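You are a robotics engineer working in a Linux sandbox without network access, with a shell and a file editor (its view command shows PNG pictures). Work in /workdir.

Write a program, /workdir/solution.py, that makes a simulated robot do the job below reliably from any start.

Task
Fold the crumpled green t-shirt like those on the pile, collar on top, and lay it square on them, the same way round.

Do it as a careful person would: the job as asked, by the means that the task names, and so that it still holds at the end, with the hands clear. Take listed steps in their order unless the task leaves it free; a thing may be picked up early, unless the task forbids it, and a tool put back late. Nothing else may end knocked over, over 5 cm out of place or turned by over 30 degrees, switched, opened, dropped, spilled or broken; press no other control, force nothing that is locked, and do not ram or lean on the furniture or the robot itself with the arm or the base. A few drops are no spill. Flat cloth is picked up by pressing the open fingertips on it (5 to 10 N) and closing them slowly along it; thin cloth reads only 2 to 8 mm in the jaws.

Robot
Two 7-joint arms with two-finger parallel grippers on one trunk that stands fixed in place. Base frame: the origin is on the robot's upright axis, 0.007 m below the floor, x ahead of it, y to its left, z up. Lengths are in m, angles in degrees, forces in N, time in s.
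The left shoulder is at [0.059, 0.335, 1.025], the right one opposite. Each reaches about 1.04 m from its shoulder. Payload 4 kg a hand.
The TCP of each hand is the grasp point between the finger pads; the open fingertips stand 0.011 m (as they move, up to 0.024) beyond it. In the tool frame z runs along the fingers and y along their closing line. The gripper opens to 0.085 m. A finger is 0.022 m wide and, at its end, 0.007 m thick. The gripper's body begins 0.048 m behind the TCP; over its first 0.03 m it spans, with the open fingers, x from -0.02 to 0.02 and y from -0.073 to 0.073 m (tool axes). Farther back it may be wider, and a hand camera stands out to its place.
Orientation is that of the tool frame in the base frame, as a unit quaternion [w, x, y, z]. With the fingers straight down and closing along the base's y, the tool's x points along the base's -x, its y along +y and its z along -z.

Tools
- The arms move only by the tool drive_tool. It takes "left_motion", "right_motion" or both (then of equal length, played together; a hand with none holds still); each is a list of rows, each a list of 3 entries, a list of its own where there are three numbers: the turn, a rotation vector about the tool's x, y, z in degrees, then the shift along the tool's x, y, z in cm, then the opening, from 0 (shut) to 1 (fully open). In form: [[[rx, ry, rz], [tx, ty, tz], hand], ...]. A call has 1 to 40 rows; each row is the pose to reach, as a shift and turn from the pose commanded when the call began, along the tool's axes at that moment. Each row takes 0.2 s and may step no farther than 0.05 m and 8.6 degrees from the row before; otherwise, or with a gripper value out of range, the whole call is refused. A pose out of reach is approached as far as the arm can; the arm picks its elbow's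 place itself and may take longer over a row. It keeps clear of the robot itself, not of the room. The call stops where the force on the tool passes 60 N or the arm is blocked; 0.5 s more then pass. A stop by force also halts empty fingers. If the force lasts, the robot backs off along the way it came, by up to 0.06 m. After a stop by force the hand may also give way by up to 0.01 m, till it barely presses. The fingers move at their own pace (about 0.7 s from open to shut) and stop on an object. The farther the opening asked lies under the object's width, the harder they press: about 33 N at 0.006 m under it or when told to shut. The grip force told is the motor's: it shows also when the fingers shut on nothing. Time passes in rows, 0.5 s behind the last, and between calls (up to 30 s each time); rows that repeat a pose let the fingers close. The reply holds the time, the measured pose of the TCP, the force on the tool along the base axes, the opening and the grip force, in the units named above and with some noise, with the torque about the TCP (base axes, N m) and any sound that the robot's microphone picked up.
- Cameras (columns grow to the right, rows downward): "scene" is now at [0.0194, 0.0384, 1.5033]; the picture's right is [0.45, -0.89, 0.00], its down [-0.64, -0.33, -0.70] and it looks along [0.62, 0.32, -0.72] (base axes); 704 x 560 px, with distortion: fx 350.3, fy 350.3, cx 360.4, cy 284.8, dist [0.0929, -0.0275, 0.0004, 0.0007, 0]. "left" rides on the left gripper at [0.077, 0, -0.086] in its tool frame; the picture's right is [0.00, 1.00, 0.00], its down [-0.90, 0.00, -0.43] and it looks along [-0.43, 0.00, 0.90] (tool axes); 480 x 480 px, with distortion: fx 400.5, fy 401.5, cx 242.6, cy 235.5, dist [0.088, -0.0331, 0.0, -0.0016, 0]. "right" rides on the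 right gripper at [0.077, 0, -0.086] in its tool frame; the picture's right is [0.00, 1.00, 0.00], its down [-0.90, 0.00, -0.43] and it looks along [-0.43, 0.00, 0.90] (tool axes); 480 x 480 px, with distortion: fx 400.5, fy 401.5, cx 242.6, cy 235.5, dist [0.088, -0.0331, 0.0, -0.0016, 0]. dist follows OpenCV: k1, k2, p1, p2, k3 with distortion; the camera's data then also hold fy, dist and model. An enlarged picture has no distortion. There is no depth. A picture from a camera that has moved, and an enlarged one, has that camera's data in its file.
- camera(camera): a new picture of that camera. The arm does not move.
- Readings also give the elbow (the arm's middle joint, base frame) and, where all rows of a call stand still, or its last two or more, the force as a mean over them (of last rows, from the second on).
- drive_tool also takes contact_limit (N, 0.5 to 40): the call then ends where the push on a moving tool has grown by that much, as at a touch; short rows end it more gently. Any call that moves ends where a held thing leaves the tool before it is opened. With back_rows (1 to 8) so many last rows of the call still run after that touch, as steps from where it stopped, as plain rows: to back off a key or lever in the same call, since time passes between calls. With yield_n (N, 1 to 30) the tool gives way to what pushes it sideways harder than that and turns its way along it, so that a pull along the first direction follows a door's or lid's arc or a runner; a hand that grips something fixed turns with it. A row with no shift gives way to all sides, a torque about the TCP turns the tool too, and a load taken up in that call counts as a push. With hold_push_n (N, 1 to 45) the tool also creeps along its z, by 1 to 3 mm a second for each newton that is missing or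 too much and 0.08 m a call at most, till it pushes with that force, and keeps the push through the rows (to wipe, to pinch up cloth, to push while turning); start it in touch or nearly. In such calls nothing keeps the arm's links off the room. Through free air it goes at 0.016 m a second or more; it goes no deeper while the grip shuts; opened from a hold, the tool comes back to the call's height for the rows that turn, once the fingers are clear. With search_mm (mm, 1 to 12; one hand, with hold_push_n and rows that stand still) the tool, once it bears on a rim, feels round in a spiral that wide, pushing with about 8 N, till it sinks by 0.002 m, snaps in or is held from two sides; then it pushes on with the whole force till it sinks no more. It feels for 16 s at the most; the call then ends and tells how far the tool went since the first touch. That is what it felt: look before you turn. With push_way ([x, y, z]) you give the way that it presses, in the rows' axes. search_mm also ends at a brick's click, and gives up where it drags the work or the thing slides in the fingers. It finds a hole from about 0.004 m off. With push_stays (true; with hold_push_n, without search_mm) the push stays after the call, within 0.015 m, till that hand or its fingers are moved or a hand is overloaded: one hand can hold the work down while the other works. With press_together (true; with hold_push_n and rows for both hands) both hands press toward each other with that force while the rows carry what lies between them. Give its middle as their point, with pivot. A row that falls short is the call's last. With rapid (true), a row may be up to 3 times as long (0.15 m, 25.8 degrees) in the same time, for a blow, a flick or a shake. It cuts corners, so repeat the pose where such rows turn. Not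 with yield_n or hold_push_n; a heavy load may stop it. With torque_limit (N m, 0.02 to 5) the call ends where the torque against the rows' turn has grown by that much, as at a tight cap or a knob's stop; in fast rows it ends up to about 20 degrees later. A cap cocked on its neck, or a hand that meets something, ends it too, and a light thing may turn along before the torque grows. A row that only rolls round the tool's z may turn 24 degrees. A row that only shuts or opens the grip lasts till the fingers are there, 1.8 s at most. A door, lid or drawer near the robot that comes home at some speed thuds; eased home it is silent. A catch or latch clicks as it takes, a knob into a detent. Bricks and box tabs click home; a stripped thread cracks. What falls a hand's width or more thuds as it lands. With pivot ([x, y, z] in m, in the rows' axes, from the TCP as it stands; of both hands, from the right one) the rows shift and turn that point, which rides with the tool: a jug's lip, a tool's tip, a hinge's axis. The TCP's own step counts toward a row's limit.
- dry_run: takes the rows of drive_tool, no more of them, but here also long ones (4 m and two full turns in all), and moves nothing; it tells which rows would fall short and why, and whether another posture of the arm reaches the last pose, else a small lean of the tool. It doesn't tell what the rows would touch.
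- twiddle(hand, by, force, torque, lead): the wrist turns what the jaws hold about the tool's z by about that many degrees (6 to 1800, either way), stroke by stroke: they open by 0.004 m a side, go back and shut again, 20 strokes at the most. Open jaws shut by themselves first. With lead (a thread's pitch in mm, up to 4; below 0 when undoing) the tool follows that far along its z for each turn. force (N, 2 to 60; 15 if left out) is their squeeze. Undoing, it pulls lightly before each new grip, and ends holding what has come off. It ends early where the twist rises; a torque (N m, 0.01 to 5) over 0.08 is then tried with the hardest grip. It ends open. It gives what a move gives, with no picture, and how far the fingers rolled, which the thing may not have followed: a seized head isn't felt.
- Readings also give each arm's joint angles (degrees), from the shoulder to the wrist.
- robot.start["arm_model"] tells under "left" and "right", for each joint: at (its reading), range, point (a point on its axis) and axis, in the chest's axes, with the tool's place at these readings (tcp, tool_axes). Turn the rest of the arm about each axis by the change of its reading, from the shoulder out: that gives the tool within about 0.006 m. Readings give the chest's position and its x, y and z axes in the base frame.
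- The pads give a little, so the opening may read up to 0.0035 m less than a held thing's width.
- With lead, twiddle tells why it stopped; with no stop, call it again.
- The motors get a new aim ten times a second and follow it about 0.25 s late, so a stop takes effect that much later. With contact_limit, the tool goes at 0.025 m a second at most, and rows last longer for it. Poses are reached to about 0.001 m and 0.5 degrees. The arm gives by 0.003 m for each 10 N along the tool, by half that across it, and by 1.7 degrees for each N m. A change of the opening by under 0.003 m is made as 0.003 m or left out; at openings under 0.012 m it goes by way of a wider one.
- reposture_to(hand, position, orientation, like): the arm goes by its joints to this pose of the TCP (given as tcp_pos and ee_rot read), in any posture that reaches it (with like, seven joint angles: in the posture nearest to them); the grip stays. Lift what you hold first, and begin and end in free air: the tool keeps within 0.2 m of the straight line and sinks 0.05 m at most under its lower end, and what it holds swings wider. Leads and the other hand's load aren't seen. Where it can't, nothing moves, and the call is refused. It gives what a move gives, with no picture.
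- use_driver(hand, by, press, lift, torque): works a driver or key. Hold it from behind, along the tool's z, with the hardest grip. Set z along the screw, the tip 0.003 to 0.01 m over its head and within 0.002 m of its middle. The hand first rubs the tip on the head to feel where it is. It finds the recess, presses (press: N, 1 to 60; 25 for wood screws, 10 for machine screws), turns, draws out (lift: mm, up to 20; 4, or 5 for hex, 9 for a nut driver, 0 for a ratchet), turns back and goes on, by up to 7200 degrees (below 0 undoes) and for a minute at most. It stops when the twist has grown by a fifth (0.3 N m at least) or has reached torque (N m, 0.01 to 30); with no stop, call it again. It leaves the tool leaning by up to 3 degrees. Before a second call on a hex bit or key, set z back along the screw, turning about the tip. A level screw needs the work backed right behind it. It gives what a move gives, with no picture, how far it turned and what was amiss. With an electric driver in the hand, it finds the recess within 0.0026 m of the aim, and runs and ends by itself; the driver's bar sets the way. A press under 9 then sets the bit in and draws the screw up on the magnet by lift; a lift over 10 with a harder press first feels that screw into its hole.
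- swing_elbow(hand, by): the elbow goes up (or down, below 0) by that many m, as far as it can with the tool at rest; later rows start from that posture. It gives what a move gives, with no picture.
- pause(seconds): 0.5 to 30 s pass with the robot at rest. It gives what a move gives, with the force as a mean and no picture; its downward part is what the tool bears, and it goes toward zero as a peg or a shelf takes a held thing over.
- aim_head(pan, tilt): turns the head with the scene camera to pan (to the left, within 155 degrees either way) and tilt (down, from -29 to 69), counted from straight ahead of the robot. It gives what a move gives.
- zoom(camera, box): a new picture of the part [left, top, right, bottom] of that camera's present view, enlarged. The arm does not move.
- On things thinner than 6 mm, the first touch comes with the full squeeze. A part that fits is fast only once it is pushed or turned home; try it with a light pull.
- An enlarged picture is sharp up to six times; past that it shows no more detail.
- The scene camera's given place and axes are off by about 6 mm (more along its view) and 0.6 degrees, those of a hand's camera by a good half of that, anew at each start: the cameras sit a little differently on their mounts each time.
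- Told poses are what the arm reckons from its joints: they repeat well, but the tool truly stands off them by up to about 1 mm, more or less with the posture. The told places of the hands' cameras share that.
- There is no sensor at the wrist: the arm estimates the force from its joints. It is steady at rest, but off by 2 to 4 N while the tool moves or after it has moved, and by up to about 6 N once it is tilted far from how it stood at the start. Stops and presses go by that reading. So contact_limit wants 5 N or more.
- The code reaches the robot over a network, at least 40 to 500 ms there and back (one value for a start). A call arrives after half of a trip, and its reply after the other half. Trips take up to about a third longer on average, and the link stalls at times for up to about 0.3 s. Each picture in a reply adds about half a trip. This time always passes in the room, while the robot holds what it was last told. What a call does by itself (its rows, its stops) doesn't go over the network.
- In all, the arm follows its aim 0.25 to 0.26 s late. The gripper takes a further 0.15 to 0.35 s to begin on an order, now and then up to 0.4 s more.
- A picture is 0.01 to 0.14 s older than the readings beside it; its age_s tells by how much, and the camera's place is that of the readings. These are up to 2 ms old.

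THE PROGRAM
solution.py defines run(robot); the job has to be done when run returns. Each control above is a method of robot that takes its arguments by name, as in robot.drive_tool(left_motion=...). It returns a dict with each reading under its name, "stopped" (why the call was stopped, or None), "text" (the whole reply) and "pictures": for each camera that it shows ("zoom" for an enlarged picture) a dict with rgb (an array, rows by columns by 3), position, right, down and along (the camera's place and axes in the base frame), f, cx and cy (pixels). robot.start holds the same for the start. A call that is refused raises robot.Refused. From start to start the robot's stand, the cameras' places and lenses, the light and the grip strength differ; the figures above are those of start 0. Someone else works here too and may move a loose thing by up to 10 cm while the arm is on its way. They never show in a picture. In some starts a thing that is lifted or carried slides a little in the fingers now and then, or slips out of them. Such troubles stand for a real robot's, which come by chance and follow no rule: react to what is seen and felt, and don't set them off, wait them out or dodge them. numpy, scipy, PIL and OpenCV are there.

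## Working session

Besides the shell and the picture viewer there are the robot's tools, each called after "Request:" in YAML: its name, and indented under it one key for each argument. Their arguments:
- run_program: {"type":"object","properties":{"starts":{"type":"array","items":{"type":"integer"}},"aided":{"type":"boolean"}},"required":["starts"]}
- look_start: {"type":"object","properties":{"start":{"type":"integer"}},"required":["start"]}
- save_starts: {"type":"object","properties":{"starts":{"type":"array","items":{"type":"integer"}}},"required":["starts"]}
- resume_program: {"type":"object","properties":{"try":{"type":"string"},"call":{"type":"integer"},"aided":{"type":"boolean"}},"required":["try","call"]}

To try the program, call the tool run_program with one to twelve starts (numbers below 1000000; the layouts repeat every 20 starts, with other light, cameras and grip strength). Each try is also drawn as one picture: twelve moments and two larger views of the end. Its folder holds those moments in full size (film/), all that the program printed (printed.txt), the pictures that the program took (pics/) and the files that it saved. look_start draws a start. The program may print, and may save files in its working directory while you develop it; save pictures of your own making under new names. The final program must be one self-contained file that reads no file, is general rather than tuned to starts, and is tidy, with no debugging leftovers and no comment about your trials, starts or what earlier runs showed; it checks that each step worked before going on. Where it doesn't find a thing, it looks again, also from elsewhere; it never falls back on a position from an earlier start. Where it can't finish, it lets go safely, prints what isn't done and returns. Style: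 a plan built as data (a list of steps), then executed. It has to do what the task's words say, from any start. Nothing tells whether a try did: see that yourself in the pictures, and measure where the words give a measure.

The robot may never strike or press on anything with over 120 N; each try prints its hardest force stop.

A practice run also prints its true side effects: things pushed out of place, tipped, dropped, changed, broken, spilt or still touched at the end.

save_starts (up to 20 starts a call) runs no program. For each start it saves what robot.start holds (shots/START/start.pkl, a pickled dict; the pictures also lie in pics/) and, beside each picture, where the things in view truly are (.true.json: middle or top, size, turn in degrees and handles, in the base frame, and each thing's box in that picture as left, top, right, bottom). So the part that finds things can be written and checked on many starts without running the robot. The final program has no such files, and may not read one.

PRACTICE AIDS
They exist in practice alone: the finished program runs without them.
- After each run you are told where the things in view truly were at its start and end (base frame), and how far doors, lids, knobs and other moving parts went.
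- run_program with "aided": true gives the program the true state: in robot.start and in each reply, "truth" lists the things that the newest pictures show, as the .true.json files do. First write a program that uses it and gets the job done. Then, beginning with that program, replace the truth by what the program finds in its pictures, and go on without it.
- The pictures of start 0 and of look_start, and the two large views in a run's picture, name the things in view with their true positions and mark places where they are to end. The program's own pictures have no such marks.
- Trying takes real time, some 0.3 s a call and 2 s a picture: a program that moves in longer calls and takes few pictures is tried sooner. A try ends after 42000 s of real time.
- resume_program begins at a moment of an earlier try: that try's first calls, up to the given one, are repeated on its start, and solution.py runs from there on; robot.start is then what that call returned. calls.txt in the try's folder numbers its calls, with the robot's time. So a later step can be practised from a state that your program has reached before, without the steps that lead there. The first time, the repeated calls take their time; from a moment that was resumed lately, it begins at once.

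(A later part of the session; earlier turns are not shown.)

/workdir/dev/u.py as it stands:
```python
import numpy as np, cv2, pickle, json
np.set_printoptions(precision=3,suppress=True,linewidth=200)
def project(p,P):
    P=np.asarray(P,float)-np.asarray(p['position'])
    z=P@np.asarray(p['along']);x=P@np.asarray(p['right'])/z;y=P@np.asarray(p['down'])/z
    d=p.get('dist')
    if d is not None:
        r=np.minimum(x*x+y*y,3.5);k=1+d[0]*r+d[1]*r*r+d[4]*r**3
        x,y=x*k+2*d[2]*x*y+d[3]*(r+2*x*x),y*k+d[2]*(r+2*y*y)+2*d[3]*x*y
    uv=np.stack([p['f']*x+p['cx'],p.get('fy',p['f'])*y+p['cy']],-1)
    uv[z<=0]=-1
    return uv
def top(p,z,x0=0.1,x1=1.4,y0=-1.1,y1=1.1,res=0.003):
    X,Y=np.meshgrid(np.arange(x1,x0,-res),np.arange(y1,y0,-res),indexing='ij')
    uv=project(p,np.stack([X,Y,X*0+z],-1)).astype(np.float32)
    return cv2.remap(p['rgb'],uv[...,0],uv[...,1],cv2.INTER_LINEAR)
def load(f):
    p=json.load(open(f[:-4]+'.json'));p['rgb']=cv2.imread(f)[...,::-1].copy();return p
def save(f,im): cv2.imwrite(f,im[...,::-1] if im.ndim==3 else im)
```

View /workdir/pics/t.png

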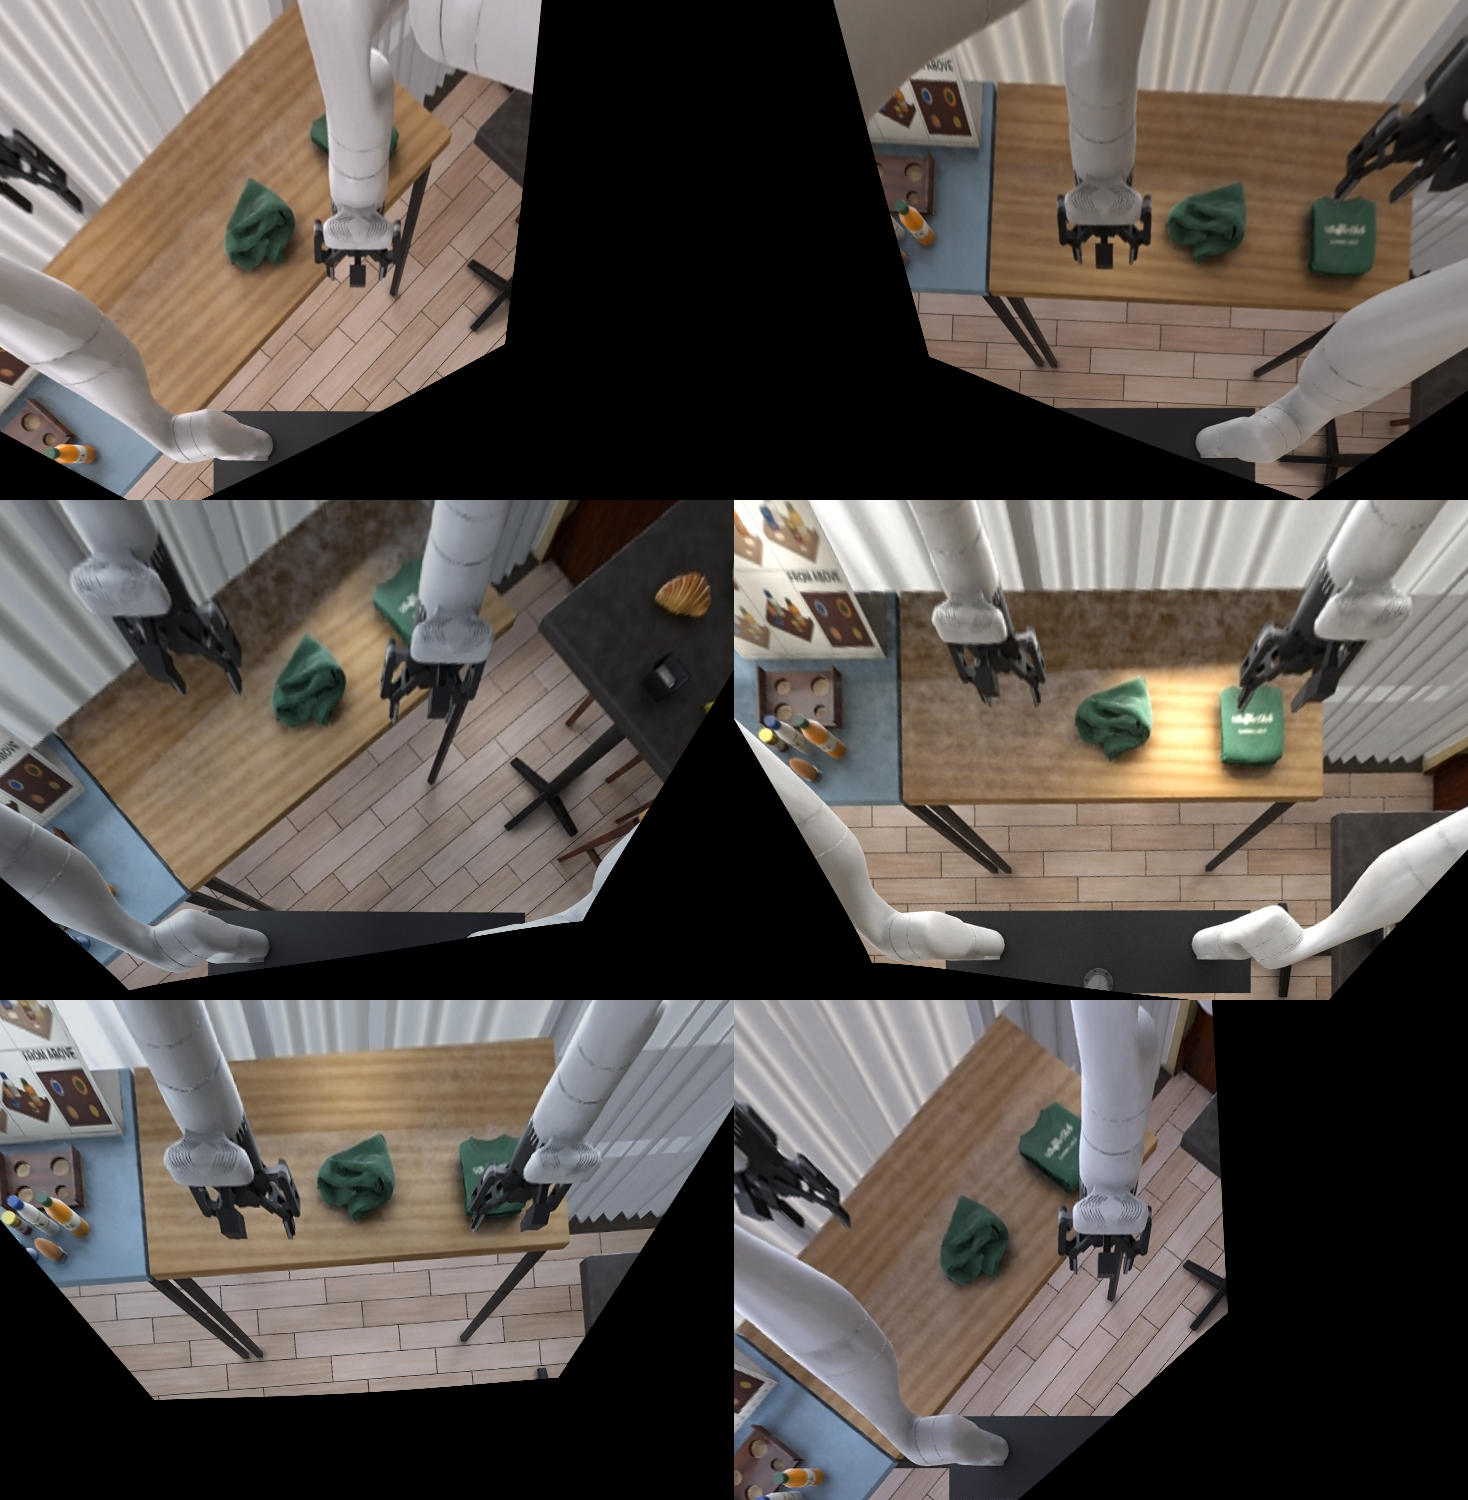

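```bash
cd /workdir/dev; python3 - <<'E'
from u import *
for i in range(20):
    a=json.load(open(f'../shots/{i}/pics/000_scene.true.json'))['things'][0]
    c=np.array(a['centre']);k=np.array(a['corners'])
    d=k[0]-k[2]; ang=np.arctan2(d[1],d[0])-np.arctan2(.205,.09)+np.radians(0.5)
    R=np.array([[np.cos(ang),np.sin(ang)],[-np.sin(ang),np.cos(ang)]])
    L=R@(np.array([.06,.33])-c[:2]);Rr=R@(np.array([.06,-.33])-c[:2])
    p=np.array([-.018,-.373])
    print(i,'yaw %5.1f'%np.degrees(ang),'L',L,'R',Rr,'heap d %.2f %.2f'%(np.linalg.norm(L),np.linalg.norm(Rr)),'pile d %.2f %.2f'%(np.linalg.norm(L-p),np.linalg.norm(Rr-p)),'z %.3f'%(a['neck'][2]-.005))
E
cat > lib0.py <<'E'
import time
import numpy as np
import cv2
from scipy.spatial.transform import Rotation as Rot, Slerp
np.set_printoptions(precision=3, suppress=True, linewidth=200)
HANDS = ("left", "right")
SH = {"left": np.array([0.06, 0.33, 1.025]), "right": np.array([0.06, -0.33, 1.025])}

def unit(v):
    v = np.asarray(v, float)
    return v / np.linalg.norm(v)

def frame(z, y):
    z = unit(z); y = np.asarray(y, float); y = unit(y - z * (y @ z))
    return Rot.from_matrix(np.column_stack([np.cross(y, z), y, z]))

def down(yaw=0., tilt=0.):
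    """x of the tool points to yaw; fingers lean toward yaw by tilt"""
    return Rot.from_euler("z", yaw, degrees=True) * Rot.from_euler("y", -tilt, degrees=True) * Rot.from_euler("x", 180, degrees=True)

class Rig:
    def __init__(s, robot):
        s.robot = robot; s.r = robot.start; s.t0 = time.time(); s.n = 0
        s.grip = {h: (1.0 if s.r[h + "_width"] > 0.08 else (0. if s.r[h + "_gripper_force"] > 5 else s.r[h + "_width"] / .085)) for h in HANDS}
    def call(s, name, **k):
        t = time.time(); c = s.r["clock"]
        r = getattr(s.robot, name)(**k); s.n += 1
        if "left_tcp_pos" in r: s.r = r
        print("#%d %s real %.1f sim %.1f stop=%s" % (s.n, name, time.time() - t, s.r["clock"] - c, r.get("stopped")), flush=True)
        return r
    def pos(s, h): return np.array(s.r[h + "_tcp_pos"])
    def rot(s, h):
        w, x, y, z = s.r[h + "_ee_rot"]; return Rot.from_quat([x, y, z, w])
    def show(s, tag=""):
        for h in HANDS:
            print("  ", tag, h, s.pos(h), "w", s.r[h + "_width"], "F", s.r[h + "_wrist_force"], "g", s.r[h + "_gripper_force"], s.r[h + "_joint angles"])
    def truth(s, r):
        for t in r.get("truth") or []:
            if t["name"] == "green t-shirt":
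                print("   truth", t); return t
    def play(s, paths, **k):
        """paths: hand -> list of (pos, rot, grip), one per row"""
        n = max(len(p) for p in paths.values())
        for i in range(0, n, 40):
            a = {}
            for h, p in paths.items():
                p = list(p) + [p[-1]] * (n - len(p))
                p0, inv = s.pos(h), s.rot(h).inv()
                a[h + "_motion"] = [[(inv * R).as_rotvec(degrees=True).tolist(), (100 * inv.apply(np.asarray(x) - p0)).tolist(), float(g)] for x, R, g in p[i:i + 40]]
                s.grip[h] = p[i:i + 40][-1][2]
            r = s.call("drive_tool", **a, **k)
            if r["stopped"]: break
        return r
    def move(s, step=0.04, turn=7.5, hold=0, opts={}, **way):
        """way: hand -> list of (pos, rot, grip) waypoints, None keeps"""
        cur = {h: (s.pos(h), s.rot(h), s.grip[h]) for h in way}
        paths = {h: [] for h in way}
        for i in range(max(len(w) for w in way.values())):
            nxt = {}
            for h, w in way.items():
                t = w[min(i, len(w) - 1)]
                nxt[h] = tuple(c if v is None else v for c, v in zip(cur[h], t))
            n = max(1, int(np.ceil(max(max(np.linalg.norm(np.asarray(nxt[h][0]) - cur[h][0]) / step, np.degrees((cur[h][1].inv() * nxt[h][1]).magnitude()) / turn) for h in way))))
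            for h in way:
                rv = (cur[h][1].inv() * nxt[h][1]).as_rotvec()
                for j in range(1, n + 1):
                    f = j / n
                    paths[h].append(((1 - f) * np.asarray(cur[h][0]) + f * np.asarray(nxt[h][0]), cur[h][1] * Rot.from_rotvec(rv * f), (1 - f) * cur[h][2] + f * nxt[h][2]))
            cur = nxt
        for h in way: paths[h] += [paths[h][-1]] * hold
        return s.play(paths, **opts)
    def repost(s, h, p, R, like=None):
        x, y, z, w = R.as_quat()
        k = dict(hand=h, position=[float(v) for v in p], orientation=[w, x, y, z])
        if like is not None: k["like"] = [float(v) for v in like]
        return s.call("reposture_to", **k)
    def look(s, cam="scene"):
        r = s.call("camera", camera=cam); s.t = s.truth(r); return r["pictures"][cam]
    def zoom(s, box, cam="scene"):
        r = s.call("zoom", camera=cam, box=[int(v) for v in box]); s.t = s.truth(r); return r["pictures"]["zoom"]
E
cat > e1.py <<'E'

def run(robot):
    g = Rig(robot)
    print(g.repost("left", [0.42, 0.55, 1.1], down(0), [-30, 25, 0, 75, 0, 80, 0])["text"]); g.show()
    g.repost("right", [0.42, -0.62, 1.1], down(0), [30, 25, 0, 75, 0, 80, 0]); g.show()
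    g.look()
    p = g.zoom([290, 190, 500, 310]); print({k: (v if k != "rgb" else v.shape) for k, v in p.items()})
    g.move(left=[([0.55, 0.25, 0.80], down(0), 0)]); g.show()
    r = g.move(left=[([0.55, 0.25, 0.72], None, 0)], step=0.005, opts=dict(contact_limit=6)); print(r["text"])
    g.move(left=[([0.55, 0.25, 0.9], None, 1), ([0.42, 0.55, 1.1], None, 1)], right=[([0.6, -0.3, 1.1], down(20), 1), ([0.68, -0.07, 1.05], down(20), 1)]); g.show()
    g.look("right")
    g.move(right=[([0.72, -0.07, 0.86], down(20), 0.6), ([0.72, -0.07, 0.80], down(20), 0.6)]); g.show()
    g.move(right=[(None, None, 0)], hold=2); g.show()
    r = g.move(right=[([0.72, -0.07, 0.95], down(20, 15), 0), ([0.72, -0.07, 1.3], down(20, 70), 0)]); print(r["text"])
    g.call("aim_head", pan=-5, tilt=35)
    g.look()
    g.zoom([220, 120, 500, 400])
E
cat lib0.py e1.py > ../solution.py
```

```text
0 yaw  47.7 L [-0.411  0.483] R [-0.899  0.038] heap d 0.63 0.90 pile d 0.94 0.97 z 0.745
1 yaw  -2.4 L [-0.661  0.632] R [-0.633 -0.027] heap d 0.91 0.63 pile d 1.19 0.71 z 0.736
2 yaw  -1.6 L [-0.645  0.635] R [-0.627 -0.025] heap d 0.90 0.63 pile d 1.19 0.70 z 0.728
3 yaw  50.8 L [-0.41  0.45] R [-0.921  0.033] heap d 0.61 0.92 pile d 0.91 0.99 z 0.743
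4 yaw  47.9 L [-0.425  0.464] R [-0.914  0.022] heap d 0.63 0.91 pile d 0.93 0.98 z 0.729
5 yaw   0.4 L [-0.647  0.606] R [-0.651 -0.053] heap d 0.89 0.65 pile d 1.16 0.71 z 0.731
6 yaw  48.6 L [-0.407  0.487] R [-0.902  0.05 ] heap d 0.63 0.90 pile d 0.94 0.98 z 0.735
7 yaw  40.3 L [-0.459  0.609] R [-0.886  0.106] heap d 0.76 0.89 pile d 1.08 0.99 z 0.730
8 yaw  51.1 L [-0.392  0.466] R [-0.905  0.052] heap d 0.61 0.91 pile d 0.92 0.98 z 0.741
9 yaw  49.7 L [-0.399  0.46 ] R [-0.903  0.034] heap d 0.61 0.90 pile d 0.92 0.97 z 0.735
10 yaw  -2.5 L [-0.657  0.618] R [-0.629 -0.041] heap d 0.90 0.63 pile d 1.18 0.70 z 0.745
11 yaw  -1.8 L [-0.641  0.628] R [-0.62  -0.031] heap d 0.90 0.62 pile d 1.18 0.69 z 0.739
12 yaw  51.1 L [-0.418  0.45 ] R [-0.932  0.036] heap d 0.61 0.93 pile d 0.92 1.00 z 0.742
13 yaw   2.9 L [-0.616  0.622] R [-0.65  -0.037] heap d 0.88 0.65 pile d 1.16 0.72 z 0.740
14 yaw   0.5 L [-0.643  0.405] R [-0.649 -0.255] heap d 0.76 0.70 pile d 1.00 0.64 z 0.747
15 yaw   4.0 L [-0.759  0.385] R [-0.805 -0.274] heap d 0.85 0.85 pile d 1.06 0.79 z 0.733
16 yaw  40.4 L [-0.472  0.501] R [-0.899 -0.002] heap d 0.69 0.90 pile d 0.98 0.96 z 0.741
17 yaw  50.5 L [-0.403  0.464] R [-0.912  0.044] heap d 0.61 0.91 pile d 0.92 0.99 z 0.743
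18 yaw  48.5 L [-0.421  0.469] R [-0.915  0.031] heap d 0.63 0.92 pile d 0.93 0.98 z 0.737
19 yaw   4.3 L [-0.674  0.354] R [-0.724 -0.304] heap d 0.76 0.79 pile d 0.98 0.71 z 0.746
```

Request:
run_program:
  starts: [14]
  aided: true

```text
start 14: the program ran to its end; ended at 37 s after 14 calls; force stops 0; side effects: ts shirt is still touched; picture: runs/003_start14/film.png
truly, at the start (base frame, m): green t-shirt middle [0.707, -0.069, 0.779], its own corners (two of the hem, then the upper outer ends) [[0.672, -0.058, 0.751], [0.681, 0.001, 0.751], [0.663, -0.037, 0.772], [0.742, -0.068, 0.751]], the middle of its top edge [0.74, -0.005, 0.752], 21% lying open; folded green t-shirt middle [0.692, -0.442, 0.781], turned -88.0 degrees; folded green t-shirt middle [0.702, -0.45, 0.759], turned -91.0 degrees
truly, at the end (base frame, m): green t-shirt middle [0.759, -0.061, 1.196], its own corners (two of the hem, then the upper outer ends) [[0.748, -0.089, 1.022], [0.759, -0.019, 1.058], [0.774, -0.021, 1.125], [0.815, -0.069, 1.129]], the middle of its top edge [0.807, -0.064, 1.228], 11% lying open; juice bottle middle [0.64, 0.774, 0.797], turned -90.0 degrees
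707, -0.069, 0.779], 'corners': [[0.737, 0.057, 0.768], [0.603, -0.039, 0.751], [0.647, -0.148, 0.784], [0.788, -0.127, 0.799]], 'top_z': 0.828, 'own_corners': [[0.672, -0.058, 0.751], [0.681, 0.001, 0.751], [0.663, -0.037, 0.772], [0.742, -0.068, 0.751]], 'lies_open': 0.21, 'neck': [0.74, -0.005, 0.752]}
#9 drive_tool real 5.9 sim 2.6 stop=None
    left [0.433 0.52  1.079] w 0.0851 F [-0.3, 0.9, -0.5] g 0.1 [-40.4, 15.9, -18.2, 82.5, 5.1, 82.4, 22.2]
    right [ 0.72 -0.07  0.8 ] w 0.0509 F [0.3, -0.4, 2.3] g 0.3 [24.6, 71.3, 14.7, 28.1, -13.8, 81.5, 2.3]
#10 drive_tool real 45.6 sim 4.1 stop=None
    left [0.433 0.52  1.079] w 0.0851 F [-0.3, 0.8, -0.4] g 0.0 [-40.4, 15.9, -18.2, 82.5, 5.1, 82.4, 22.2]
    right [ 0.72  -0.071  0.799] w 0.0045 F [0.6, -0.8, 1.8] g 34.1 [24.4, 71.7, 14.6, 27.4, -13.9, 82.0, 2.5]
#11 drive_tool real 31.1 sim 3.3 stop=None
clock: 34.6
left_tcp_pos: [0.4336, 0.5198, 1.0792]
left_ee_rot: [-0.001, 1.0, 0.0, -0.001]
left_wrist_force: [0.4, 0.8, -1.1]
left_moment: [-0.07, 0.1, 0.04]
left_width: 0.0851
left_gripper_force: 0.1
left_joint angles: [-40.4, 15.9, -18.2, 82.5, 5.1, 82.4, 22.2]
left_elbow: [0.143, 0.4079, 1.4299]
right_tcp_pos: [0.7181, -0.0705, 1.3002]
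right_ee_rot: [-0.097, 0.806, 0.141, 0.567]
right_wrist_force: [0.8, -0.1, -3.7]
right_moment: [0.03, -0.21, 0.33]
right_width: 0.0045
right_gripper_force: 34.4
right_joint angles: [35.7, 14.2, 17.6, 81.3, -9.3, 15.0, 5.5]
right_elbow: [0.1491, -0.2729, 1.432]
right joints allow a turn about the tool's z of: [220.0, -230.0]
chest position: [-0.0001, -0.0001, 1.0249]
chest axes: [[1.0, 0.0, -0.0001], [0.0, 1.0, 0.0], [0.0001, 0.0, 1.0]]
head pan, tilt: [-7.0, 52.8]
#12 aim_head real 12.3 sim 1.4 stop=None
#13 camera real 2.4 sim 0.0 stop=None
   truth {'name': 'green t-shirt', 'centre': [0.759, -0.062, 1.196], 'corners': [[0.805, 0.029, 1.179], [0.698, -0.033, 1.224], [0.761, -0.134, 1.183], [0.84, -0.02, 1.215]], 'top_z': 1.322, 'own_corners': [[0.745, -0.091, 1.023], [0.759, -0.021, 1.058], [0.774, -0.022, 1.125], [0.814, -0.07, 1.129]], 'lies_open': 0.11, 'neck': [0.807, -0.065, 1.228]}
#14 zoom real 3.0 sim 0.0 stop=None
   truth {'name': 'green t-shirt', 'centre': [0.76, -0.061, 1.196], 'corners': [[0.805, 0.03, 1.18], [0.698, -0.033, 1.225], [0.762, -0.133, 1.183], [0.84, -0.019, 1.216]], 'top_z': 1.322, 'own_corners': [[0.748, -0.088, 1.022], [0.759, -0.019, 1.058], [0.775, -0.021, 1.125], [0.815, -0.068, 1.129]], 'lies_open': 0.11, 'neck': [0.807, -0.064, 1.228]}
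```

```bash
cd /workdir; cut -c1-220 runs/003_start14/printed.txt | head -90; ls -R runs/003_start14; cat runs/003_start14/calls.txt | cut -c1-200
```

```text
#1 reposture_to real 4.0 sim 6.6 stop=None
clock: 6.6
left_tcp_pos: [0.42, 0.55, 1.0997]
left_ee_rot: [0.0, 1.0, 0.0, 0.001]
left_wrist_force: [0.8, 0.2, -0.4]
left_moment: [0.06, 0.13, 0.06]
left_width: 0.0851
left_gripper_force: 0.2
left_joint angles: [-44.6, 15.9, -18.0, 78.7, 4.9, 86.1, 26.9]
left_elbow: [0.137, 0.4141, 1.4298]
right_tcp_pos: [0.4525, -0.301, 1.0717]
right_ee_rot: [0.001, 0.0, 1.0, 0.0]
right_wrist_force: [-0.2, -0.1, 0.5]
right_moment: [0.0, -0.01, 0.03]
right_width: 0.0851
right_gripper_force: 0.1
right_joint angles: [-45.7, 31.3, -82.0, 87.2, 31.0, 88.2, 144.0]
right_elbow: [0.2011, -0.49, 1.387]
chest position: [-0.0001, -0.0001, 1.0249]
chest axes: [[1.0, 0.0, 0.0], [0.0, 1.0, 0.0], [0.0, 0.0, 1.0]]
head pan, tilt: [-7.0, 52.8]
    left [0.42 0.55 1.1 ] w 0.0851 F [0.8, 0.2, -0.4] g 0.2 [-44.6, 15.9, -18.0, 78.7, 4.9, 86.1, 26.9]
    right [ 0.453 -0.301  1.072] w 0.0851 F [-0.2, -0.1, 0.5] g 0.1 [-45.7, 31.3, -82.0, 87.2, 31.0, 88.2, 144.0]
#2 reposture_to real 3.7 sim 5.9 stop=None
    left [0.42 0.55 1.1 ] w 0.0851 F [0.4, 0.2, -0.5] g 0.1 [-44.6, 16.0, -18.0, 78.7, 4.9, 86.1, 27.0]
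    right [ 0.42 -0.62  1.1 ] w 0.0851 F [0.4, -0.6, 1.3] g 0.0 [-19.7, 21.4, 30.4, 72.1, -10.7, 89.1, 48.5]
#3 camera real 0.9 sim 0.0 stop=None
   truth {'name': 'green t-shirt', 'centre': [0.707, -0.069, 0.779], 'corners': [[0.737, 0.057, 0.768], [0.603, -0.039, 0.751], [0.647, -0.148, 0.784], [0.788, -0.127, 0.799]], 'top_z': 0.828, 'own_corners': [[0.672, -0.
#4 zoom real 0.6 sim 0.0 stop=None
   truth {'name': 'green t-shirt', 'centre': [0.707, -0.069, 0.779], 'corners': [[0.737, 0.057, 0.768], [0.603, -0.039, 0.751], [0.647, -0.148, 0.784], [0.788, -0.127, 0.799]], 'top_z': 0.828, 'own_corners': [[0.672, -0.
{'position': array([ 0.021, -0.009,  1.494]), 'right': array([-0.122, -0.993,  0.   ]), 'down': array([-0.791,  0.097, -0.604]), 'along': array([ 0.6  , -0.074, -0.797]), 'f': 910.2, 'cx': 238.7, 'cy': 398.3, 'age_s': 0.
#5 drive_tool real 2.4 sim 4.4 stop=None
    left [0.549 0.251 0.801] w 0.0 F [0.3, 1.3, -1.4] g 24.3 [-2.2, 43.5, -18.0, 94.3, 17.5, 45.0, -23.7]
    right [ 0.42 -0.62  1.1 ] w 0.0851 F [0.0, 0.0, 1.0] g 0.1 [-19.6, 21.5, 30.4, 72.1, -10.7, 89.1, 48.5]
#6 drive_tool real 1.6 sim 2.3 stop=stopped in row 8 (left hand): the force on the tool changed by as much as was asked; the commanded pose now lies on the row's line, as far along as the tool got
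clock: 19.2
left_tcp_pos: [0.5496, 0.2499, 0.7733]
left_ee_rot: [0.0, 1.0, 0.0, -0.001]
left_wrist_force: [0.8, 0.2, 0.0]
left_moment: [-0.02, 0.15, 0.11]
left_width: 0.0
left_gripper_force: 23.5
left_joint angles: [-1.3, 46.2, -16.7, 95.1, 18.3, 41.5, -24.4]
left_elbow: [0.3622, 0.342, 1.317]
right_tcp_pos: [0.4197, -0.62, 1.1]
right_ee_rot: [0.001, 1.0, 0.001, 0.001]
right_wrist_force: [0.0, 0.2, 0.8]
right_moment: [-0.09, -0.14, 0.1]
right_width: 0.0851
right_gripper_force: 0.1
right_joint angles: [-19.7, 21.5, 30.4, 72.1, -10.7, 89.1, 48.5]
right_elbow: [0.206, -0.3889, 1.4151]
left joints allow a turn about the tool's z of: [240.0, -220.0]
chest position: [-0.0001, -0.0001, 1.0249]
chest axes: [[1.0, 0.0, 0.0], [0.0, 1.0, 0.0], [0.0, 0.0, 1.0]]
head pan, tilt: [-7.0, 52.8]
stopped in row 8 (left hand): the force on the tool changed by as much as was asked; the commanded pose now lies on the row's line, as far along as the tool got
#7 drive_tool real 3.8 sim 5.4 stop=None
    left [0.434 0.52  1.079] w 0.0851 F [0.1, 0.9, 0.1] g 0.0 [-40.4, 16.0, -18.2, 82.5, 5.1, 82.4, 22.2]
    right [ 0.669 -0.101  1.058] w 0.0851 F [0.3, -0.1, 1.1] g 0.0 [21.2, 59.7, 16.0, 5.5, -15.3, 114.9, 0.4]
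#8 camera real 0.7 sim 0.0 stop=None
   truth {'name': 'green t-shirt', 'centre': [0.707, -0.069, 0.779], 'corners': [[0.737, 0.057, 0.768], [0.603, -0.039, 0.751], [0.647, -0.148, 0.784], [0.788, -0.127, 0.799]], 'top_z': 0.828, 'own_corners': [[0.672, -0.
#9 drive_tool real 5.9 sim 2.6 stop=None
    left [0.433 0.52  1.079] w 0.0851 F [-0.3, 0.9, -0.5] g 0.1 [-40.4, 15.9, -18.2, 82.5, 5.1, 82.4, 22.2]
    right [ 0.72 -0.07  0.8 ] w 0.0509 F [0.3, -0.4, 2.3] g 0.3 [24.6, 71.3, 14.7, 28.1, -13.8, 81.5, 2.3]
#10 drive_tool real 45.6 sim 4.1 stop=None
    left [0.433 0.52  1.079] w 0.0851 F [-0.3, 0.8, -0.4] g 0.0 [-40.4, 15.9, -18.2, 82.5, 5.1, 82.4, 22.2]
    right [ 0.72  -0.071  0.799] w 0.0045 F [0.6, -0.8, 1.8] g 34.1 [24.4, 71.7, 14.6, 27.4, -13.9, 82.0, 2.5]
#11 drive_tool real 31.1 sim 3.3 stop=None
clock: 34.6
left_tcp_pos: [0.4336, 0.5198, 1.0792]
left_ee_rot: [-0.001, 1.0, 0.0, -0.001]
left_wrist_force: [0.4, 0.8, -1.1]
left_moment: [-0.07, 0.1, 0.04]
left_width: 0.0851
left_gripper_force: 0.1
left_joint angles: [-40.4, 15.9, -18.2, 82.5, 5.1, 82.4, 22.2]
left_elbow: [0.143, 0.4079, 1.4299]
right_tcp_pos: [0.7181, -0.0705, 1.3002]
right_ee_rot: [-0.097, 0.806, 0.141, 0.567]
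right_wrist_force: [0.8, -0.1, -3.7]
right_moment: [0.03, -0.21, 0.33]
right_width: 0.0045
right_gripper_force: 34.4
right_joint angles: [35.7, 14.2, 17.6, 81.3, -9.3, 15.0, 5.5]
right_elbow: [0.1491, -0.2729, 1.432]
right joints allow a turn about the tool's z of: [220.0, -230.0]
chest position: [-0.0001, -0.0001, 1.0249]
chest axes: [[1.0, 0.0, -0.0001], [0.0, 1.0, 0.0], [0.0001, 0.0, 1.0]]
head pan, tilt: [-7.0, 52.8]
runs/003_start14:
calls.txt
film
film.png
pics
printed.txt
solution.py

runs/003_start14/film:
00_0s.png
01_7s.png
02_7s.png
03_12s.png
04_13s.png
05_19s.png
06_19s.png
07_25s.png
08_31s.png
09_36s.png
10_36s.png
11_37s.png

runs/003_start14/pics:
000_left.json
000_left.png
000_right.json
000_right.png
000_scene.json
000_scene.png
005_scene.json
005_scene.png
006_zoom.json
006_zoom.png
012_right.json
012_right.png
018_scene.json
018_scene.png
019_zoom.json
019_zoom.png
1 6.6 s reposture_to
2 12.5 s reposture_to
3 12.7 s camera
4 12.9 s zoom
5 16.9 s drive_tool
6 19.2 s drive_tool
7 24.6 s drive_tool
8 24.7 s camera
9 27.2 s drive_tool
10 31.3 s drive_tool
11 34.6 s drive_tool
12 36.0 s aim_head
13 36.1 s camera
14 36.4 s zoom
```

View /workdir/runs/003_start14/film.png

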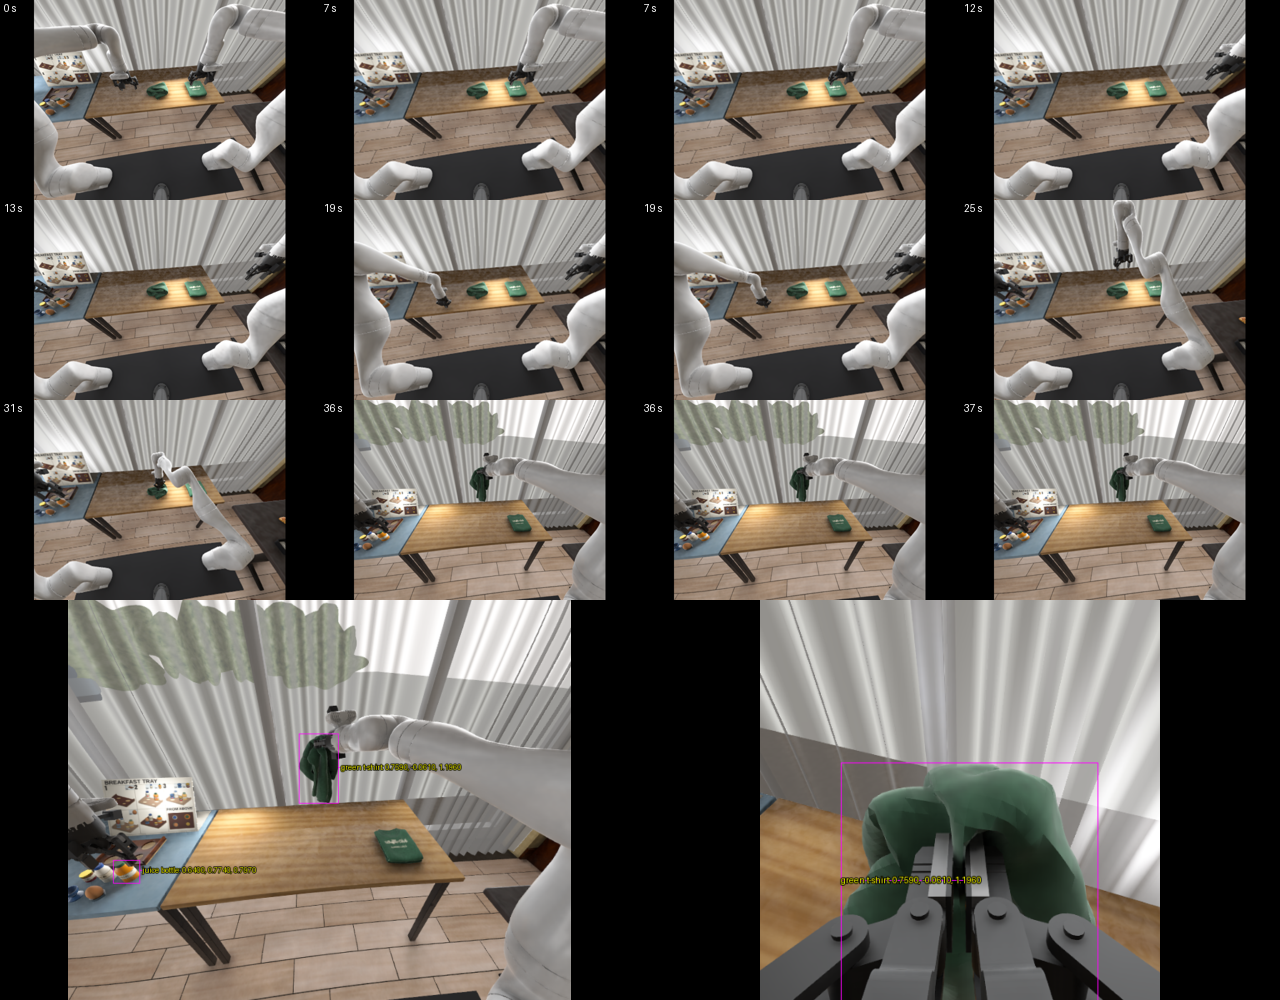

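```bash
cd /workdir; cat > dev/mont.py <<'E'
import sys
from PIL import Image, ImageDraw
out,cols,h=sys.argv[1],int(sys.argv[2]),int(sys.argv[3])
ims=[]
for f in sys.argv[4:]:
    i=Image.open(f).convert('RGB'); i=i.resize((int(i.width*h/i.height),h),Image.LANCZOS); ImageDraw.Draw(i).text((3,3),f.split('/')[-1],fill=(255,255,0)); ims.append(i)
rows=[ims[i:i+cols] for i in range(0,len(ims),cols)]
W=max(sum(i.width for i in r) for r in rows)
o=Image.new('RGB',(W,h*len(rows)))
for k,r in enumerate(rows):
    x=0
    for i in r: o.paste(i,(x,k*h)); x+=i.width
o.save(out)
E
python3 dev/mont.py pics/t.png 2 560 runs/003_start14/pics/{006_zoom,012_right,019_zoom}.png; python3 -c "
from PIL import Image
for f in ['006_zoom','019_zoom']: print(Image.open('/workdir/runs/003_start14/pics/'+f+'.png').size)"
```

```text
(704, 563)
(704, 563)
```

View /workdir/pics/t.png

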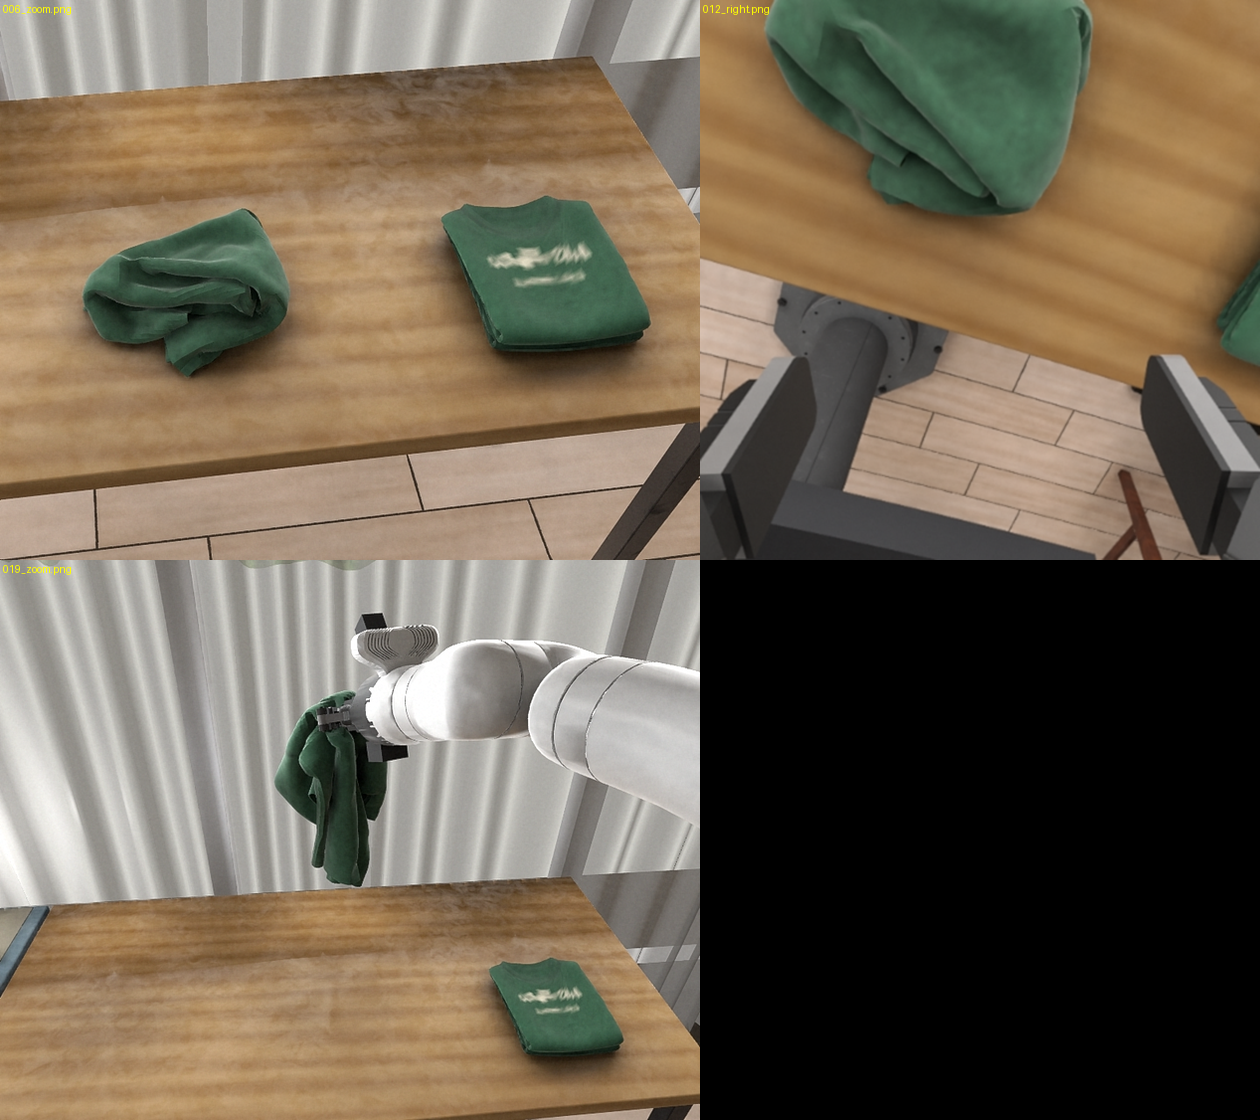

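Request:
save_starts:
  starts: [20,21,22,23,27,34,36,47,101,102,103,104,105,106,107,108,1009,1010,1011,1012]

```text
shots/20: start.pkl, pics/000_scene.true.json, pics/000_right.true.json, pics/000_left.true.json
shots/21: start.pkl, pics/000_scene.true.json, pics/000_right.true.json, pics/000_left.true.json
shots/22: start.pkl, pics/000_scene.true.json, pics/000_right.true.json, pics/000_left.true.json
shots/23: start.pkl, pics/000_scene.true.json, pics/000_right.true.json, pics/000_left.true.json
shots/27: start.pkl, pics/000_scene.true.json, pics/000_right.true.json, pics/000_left.true.json
shots/34: start.pkl, pics/000_scene.true.json, pics/000_right.true.json, pics/000_left.true.json
shots/36: start.pkl, pics/000_scene.true.json, pics/000_right.true.json, pics/000_left.true.json
shots/47: start.pkl, pics/000_scene.true.json, pics/000_right.true.json, pics/000_left.true.json
shots/101: start.pkl, pics/000_scene.true.json, pics/000_right.true.json, pics/000_left.true.json
shots/102: start.pkl, pics/000_scene.true.json, pics/000_right.true.json, pics/000_left.true.json
shots/103: start.pkl, pics/000_scene.true.json, pics/000_right.true.json, pics/000_left.true.json
shots/104: start.pkl, pics/000_scene.true.json, pics/000_right.true.json, pics/000_left.true.json
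shots/105: start.pkl, pics/000_scene.true.json, pics/000_right.true.json, pics/000_left.true.json
shots/106: start.pkl, pics/000_scene.true.json, pics/000_right.true.json, pics/000_left.true.json
shots/107: start.pkl, pics/000_scene.true.json, pics/000_right.true.json, pics/000_left.true.json
shots/108: start.pkl, pics/000_scene.true.json, pics/000_right.true.json, pics/000_left.true.json
shots/1009: start.pkl, pics/000_scene.true.json, pics/000_right.true.json, pics/000_left.true.json
shots/1010: start.pkl, pics/000_scene.true.json, pics/000_right.true.json, pics/000_left.true.json
shots/1011: start.pkl, pics/000_scene.true.json, pics/000_right.true.json, pics/000_left.true.json
shots/1012: start.pkl, pics/000_scene.true.json, pics/000_right.true.json, pics/000_left.true.json
```

```bash
cd /workdir/dev; cat > lay.py <<'E'
from u import *
import os,sys
for i in (map(int,sys.argv[1:]) if sys.argv[1:] else sorted(map(int,os.listdir('../shots')))):
    a=json.load(open(f'../shots/{i}/pics/000_scene.true.json'))['things']
    if not a or a[0]['name']!='green t-shirt': print(i,a); continue
    a=a[0]
    c=np.array(a['centre']);k=np.array(a['corners'])
    d=k[0]-k[2]; ang=np.arctan2(d[1],d[0])-np.arctan2(.205,.09)+np.radians(0.5)
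    R=np.array([[np.cos(ang),np.sin(ang)],[-np.sin(ang),np.cos(ang)]])
    L=R@(np.array([.06,.33])-c[:2]);Rr=R@(np.array([.06,-.33])-c[:2])
    p=np.array([-.018,-.373])
    print(i,'yaw %5.1f'%np.degrees(ang),'L',L,'R',Rr,'heap d %.2f %.2f'%(np.linalg.norm(L),np.linalg.norm(Rr)),'pile d %.2f %.2f'%(np.linalg.norm(L-p),np.linalg.norm(Rr-p)),'z %.3f'%(a['neck'][2]-.005),a['lies_open'])
E
python3 lay.py | tail -20
```

```text
20 yaw  47.7 L [-0.411  0.483] R [-0.899  0.038] heap d 0.63 0.90 pile d 0.94 0.97 z 0.742 0.21
21 yaw  -2.5 L [-0.662  0.631] R [-0.633 -0.028] heap d 0.91 0.63 pile d 1.19 0.71 z 0.744 0.21
22 yaw  -1.6 L [-0.645  0.635] R [-0.627 -0.025] heap d 0.90 0.63 pile d 1.19 0.70 z 0.730 0.21
23 yaw  50.8 L [-0.41  0.45] R [-0.921  0.033] heap d 0.61 0.92 pile d 0.91 0.99 z 0.743 0.21
27 yaw  40.4 L [-0.459  0.31 ] R [-0.887 -0.193] heap d 0.55 0.91 pile d 0.81 0.89 z 0.737 0.21
34 yaw   0.7 L [-0.641  0.607] R [-0.65  -0.053] heap d 0.88 0.65 pile d 1.16 0.71 z 0.737 0.21
36 yaw  -4.7 L [-0.699  0.622] R [-0.645 -0.035] heap d 0.94 0.65 pile d 1.21 0.71 z 0.730 0.21
47 yaw  -4.8 L [-0.687  0.63 ] R [-0.632 -0.028] heap d 0.93 0.63 pile d 1.21 0.70 z 0.728 0.21
101 yaw  -2.5 L [-0.662  0.631] R [-0.633 -0.028] heap d 0.91 0.63 pile d 1.19 0.71 z 0.734 0.21
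102 yaw  -1.6 L [-0.645  0.635] R [-0.627 -0.025] heap d 0.90 0.63 pile d 1.19 0.70 z 0.728 0.21
103 yaw   5.7 L [-0.612  0.609] R [-0.677 -0.048] heap d 0.86 0.68 pile d 1.15 0.73 z 0.735 0.21
104 yaw  47.9 L [-0.425  0.464] R [-0.914  0.022] heap d 0.63 0.91 pile d 0.93 0.98 z 0.732 0.21
105 yaw   0.4 L [-0.647  0.606] R [-0.651 -0.053] heap d 0.89 0.65 pile d 1.16 0.71 z 0.746 0.21
106 yaw  48.6 L [-0.407  0.487] R [-0.902  0.05 ] heap d 0.63 0.90 pile d 0.94 0.98 z 0.738 0.21
107 yaw  40.3 L [-0.459  0.609] R [-0.886  0.106] heap d 0.76 0.89 pile d 1.08 0.99 z 0.732 0.21
108 yaw   6.2 L [-0.591  0.529] R [-0.662 -0.128] heap d 0.79 0.67 pile d 1.07 0.69 z 0.745 0.21
1009 yaw   4.5 L [-0.604  0.615] R [-0.656 -0.043] heap d 0.86 0.66 pile d 1.15 0.72 z 0.747 0.21
1010 yaw  -2.5 L [-0.657  0.618] R [-0.629 -0.041] heap d 0.90 0.63 pile d 1.18 0.70 z 0.743 0.21
1011 yaw  -1.9 L [-0.642  0.627] R [-0.62  -0.033] heap d 0.90 0.62 pile d 1.18 0.69 z 0.739 0.21
1012 yaw  51.1 L [-0.418  0.45 ] R [-0.932  0.036] heap d 0.61 0.93 pile d 0.92 1.00 z 0.737 0.21
```

```bash
cd /workdir/dev; cat >> lib0.py <<'E'

def aim(h, p, tilt=0., lim=0.71):
    d = np.asarray(p) - SH[h]; yaw = np.degrees(np.arctan2(d[1], d[0]))
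    for t in np.arange(tilt, 125, 2.):
        R = down(yaw, t)
        if np.linalg.norm(d - 0.31 * R.apply([0, 0, 1])) < lim: break
    return R
def other(h): return "left" if h == "right" else "right"
UP = np.array([0, 0, 1.])
class Tab:
    def __init__(s, t):
        c = np.array(t['centre']); k = np.array(t['corners'])
        d = k[0] - k[2]; s.ang = np.arctan2(d[1], d[0]) - np.arctan2(.205, .09) + np.radians(0.5)
        s.R = Rot.from_euler("z", s.ang); s.o = np.array([c[0], c[1], t['neck'][2] - .005])
    def __call__(s, u, v, z=0.): return s.o + s.R.apply([u, v, z])
    def inv(s, p): return s.R.inv().apply(np.asarray(p) - s.o)
E
cat > e2.py <<'E'

def run(robot):
    g = Rig(robot)
    T = Tab(g.truth(robot.start)); print("TAB", T.ang, T.o)
    mode = int(round(robot.start["pictures"]["scene"]["f"])) % 2
    print("mode", mode)
    g.repost("left", [0.35, 0.62, 1.15], down(30), [-30, 25, 0, 75, 0, 80, 0])
    g.repost("right", [0.35, -0.62, 1.15], down(-30), [-30, 25, 0, 75, 0, 80, 0])
    v = 0.2 if T.o[1] < -0.2 else 0.05
    C = T(-0.08, v)
    g.call("aim_head", pan=float(np.degrees(np.arctan2(C[1], C[0]))), tilt=30)
    h = min(HANDS, key=lambda h: np.linalg.norm(SH[h] - T.o))
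    p = T(-0.085, 0.025, 0.026) if mode else T(0.06, -0.035, 0.075)
    R = aim(h, p + UP * .08)
    g.move(**{h: [(p + UP * .12, aim(h, p + UP * .12), .6), (p + UP * 0.002, R, .6)]})
    g.move(step=0.0005, **{h: [(p, R, 0)]})
    H = C + UP * 0.72
    g.move(step=0.049, **{h: [(p + UP * .15, aim(h, p + UP * .15), 0), (H, aim(h, H, 60), 0)]}); g.show()
    for k in range(3):
        g.zoom([200, 20, 520, 440])
        if g.t is None: g.look()
        oc = np.array(g.t["own_corners"])
        print("dist", np.linalg.norm(oc - g.pos(h), axis=1))
        i = int(np.argmin(oc[:, 2])) if k < 2 else i ^ 1
        q = oc[i].copy()
        q += 0.015 * unit(np.array(g.t["centre"]) - q)
        o = other(h); R = aim(o, q, 70); z = R.apply([0, 0, 1])
        g.move(step=0.049, **{o: [(q - z * 0.15, R, 1)]})
        g.look(o)
        if g.t:
            q = np.array(g.t["own_corners"][i]); q += 0.015 * unit(np.array(g.t["centre"]) - q)
        g.play({o: [(q - z * d, R, w) for d, w in [(.11, 1), (.07, 1), (.04, 1), (.02, .8), (.008, .4), (.004, 0), (.002, 0), (0, 0)]]}); g.show()
        if g.r[o + "_width"] < 0.0008: print("missed"); return
        if k == 2: break
        back = SH[h] + (H - SH[h]) * [.5, .5, .5] + [0, .25 if h == "left" else -.25, 0]
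        zz = g.rot(h).apply([0, 0, 1])
        g.move(step=0.049, **{h: [(H - UP * 0.2, aim(h, H - UP * .2, 50), 1), (H - UP * 0.2 - zz * .15, None, 1), (back, aim(h, back, 30), 1)], o: [(q + UP * .1, R, 0), (q + UP * .15, R, 0), (H, aim(o, H, 60), 0)]})
        h = o
    w = 0.15 if i < 2 else 0.2
    A = {h: T(0.0, v + (w if h == "left" else -w), 0.55) for h in HANDS}
    g.move(**{h: [(A[h], aim(h, A[h], 60), 0)] for h in HANDS}); g.show()
    g.zoom([150, 20, 570, 440])
    A = {h: T(0.08, v + (w if h == "left" else -w), 0.4) for h in HANDS}
    B = {h: T(-0.24, v + (w if h == "left" else -w), 0.05) for h in HANDS}
    g.move(**{h: [(A[h], aim(h, A[h], 60), 0), (B[h], aim(h, B[h], 45), 0)] for h in HANDS}); g.show()
    g.move(step=0.02, **{h: [(B[h] - T.R.apply([.05, 0, -.03]), None, 1), (B[h] - T.R.apply([.1, 0, -.1]), None, 1)] for h in HANDS}); g.show()
    g.move(step=0.049, left=[([0.35, 0.62, 1.1], down(30), 1)], right=[([0.35, -0.62, 1.1], down(-30), 1)])
    g.zoom([200, 260, 520, 500])
E
cat lib0.py e2.py > ../solution.py
```

```text
(no output)
```

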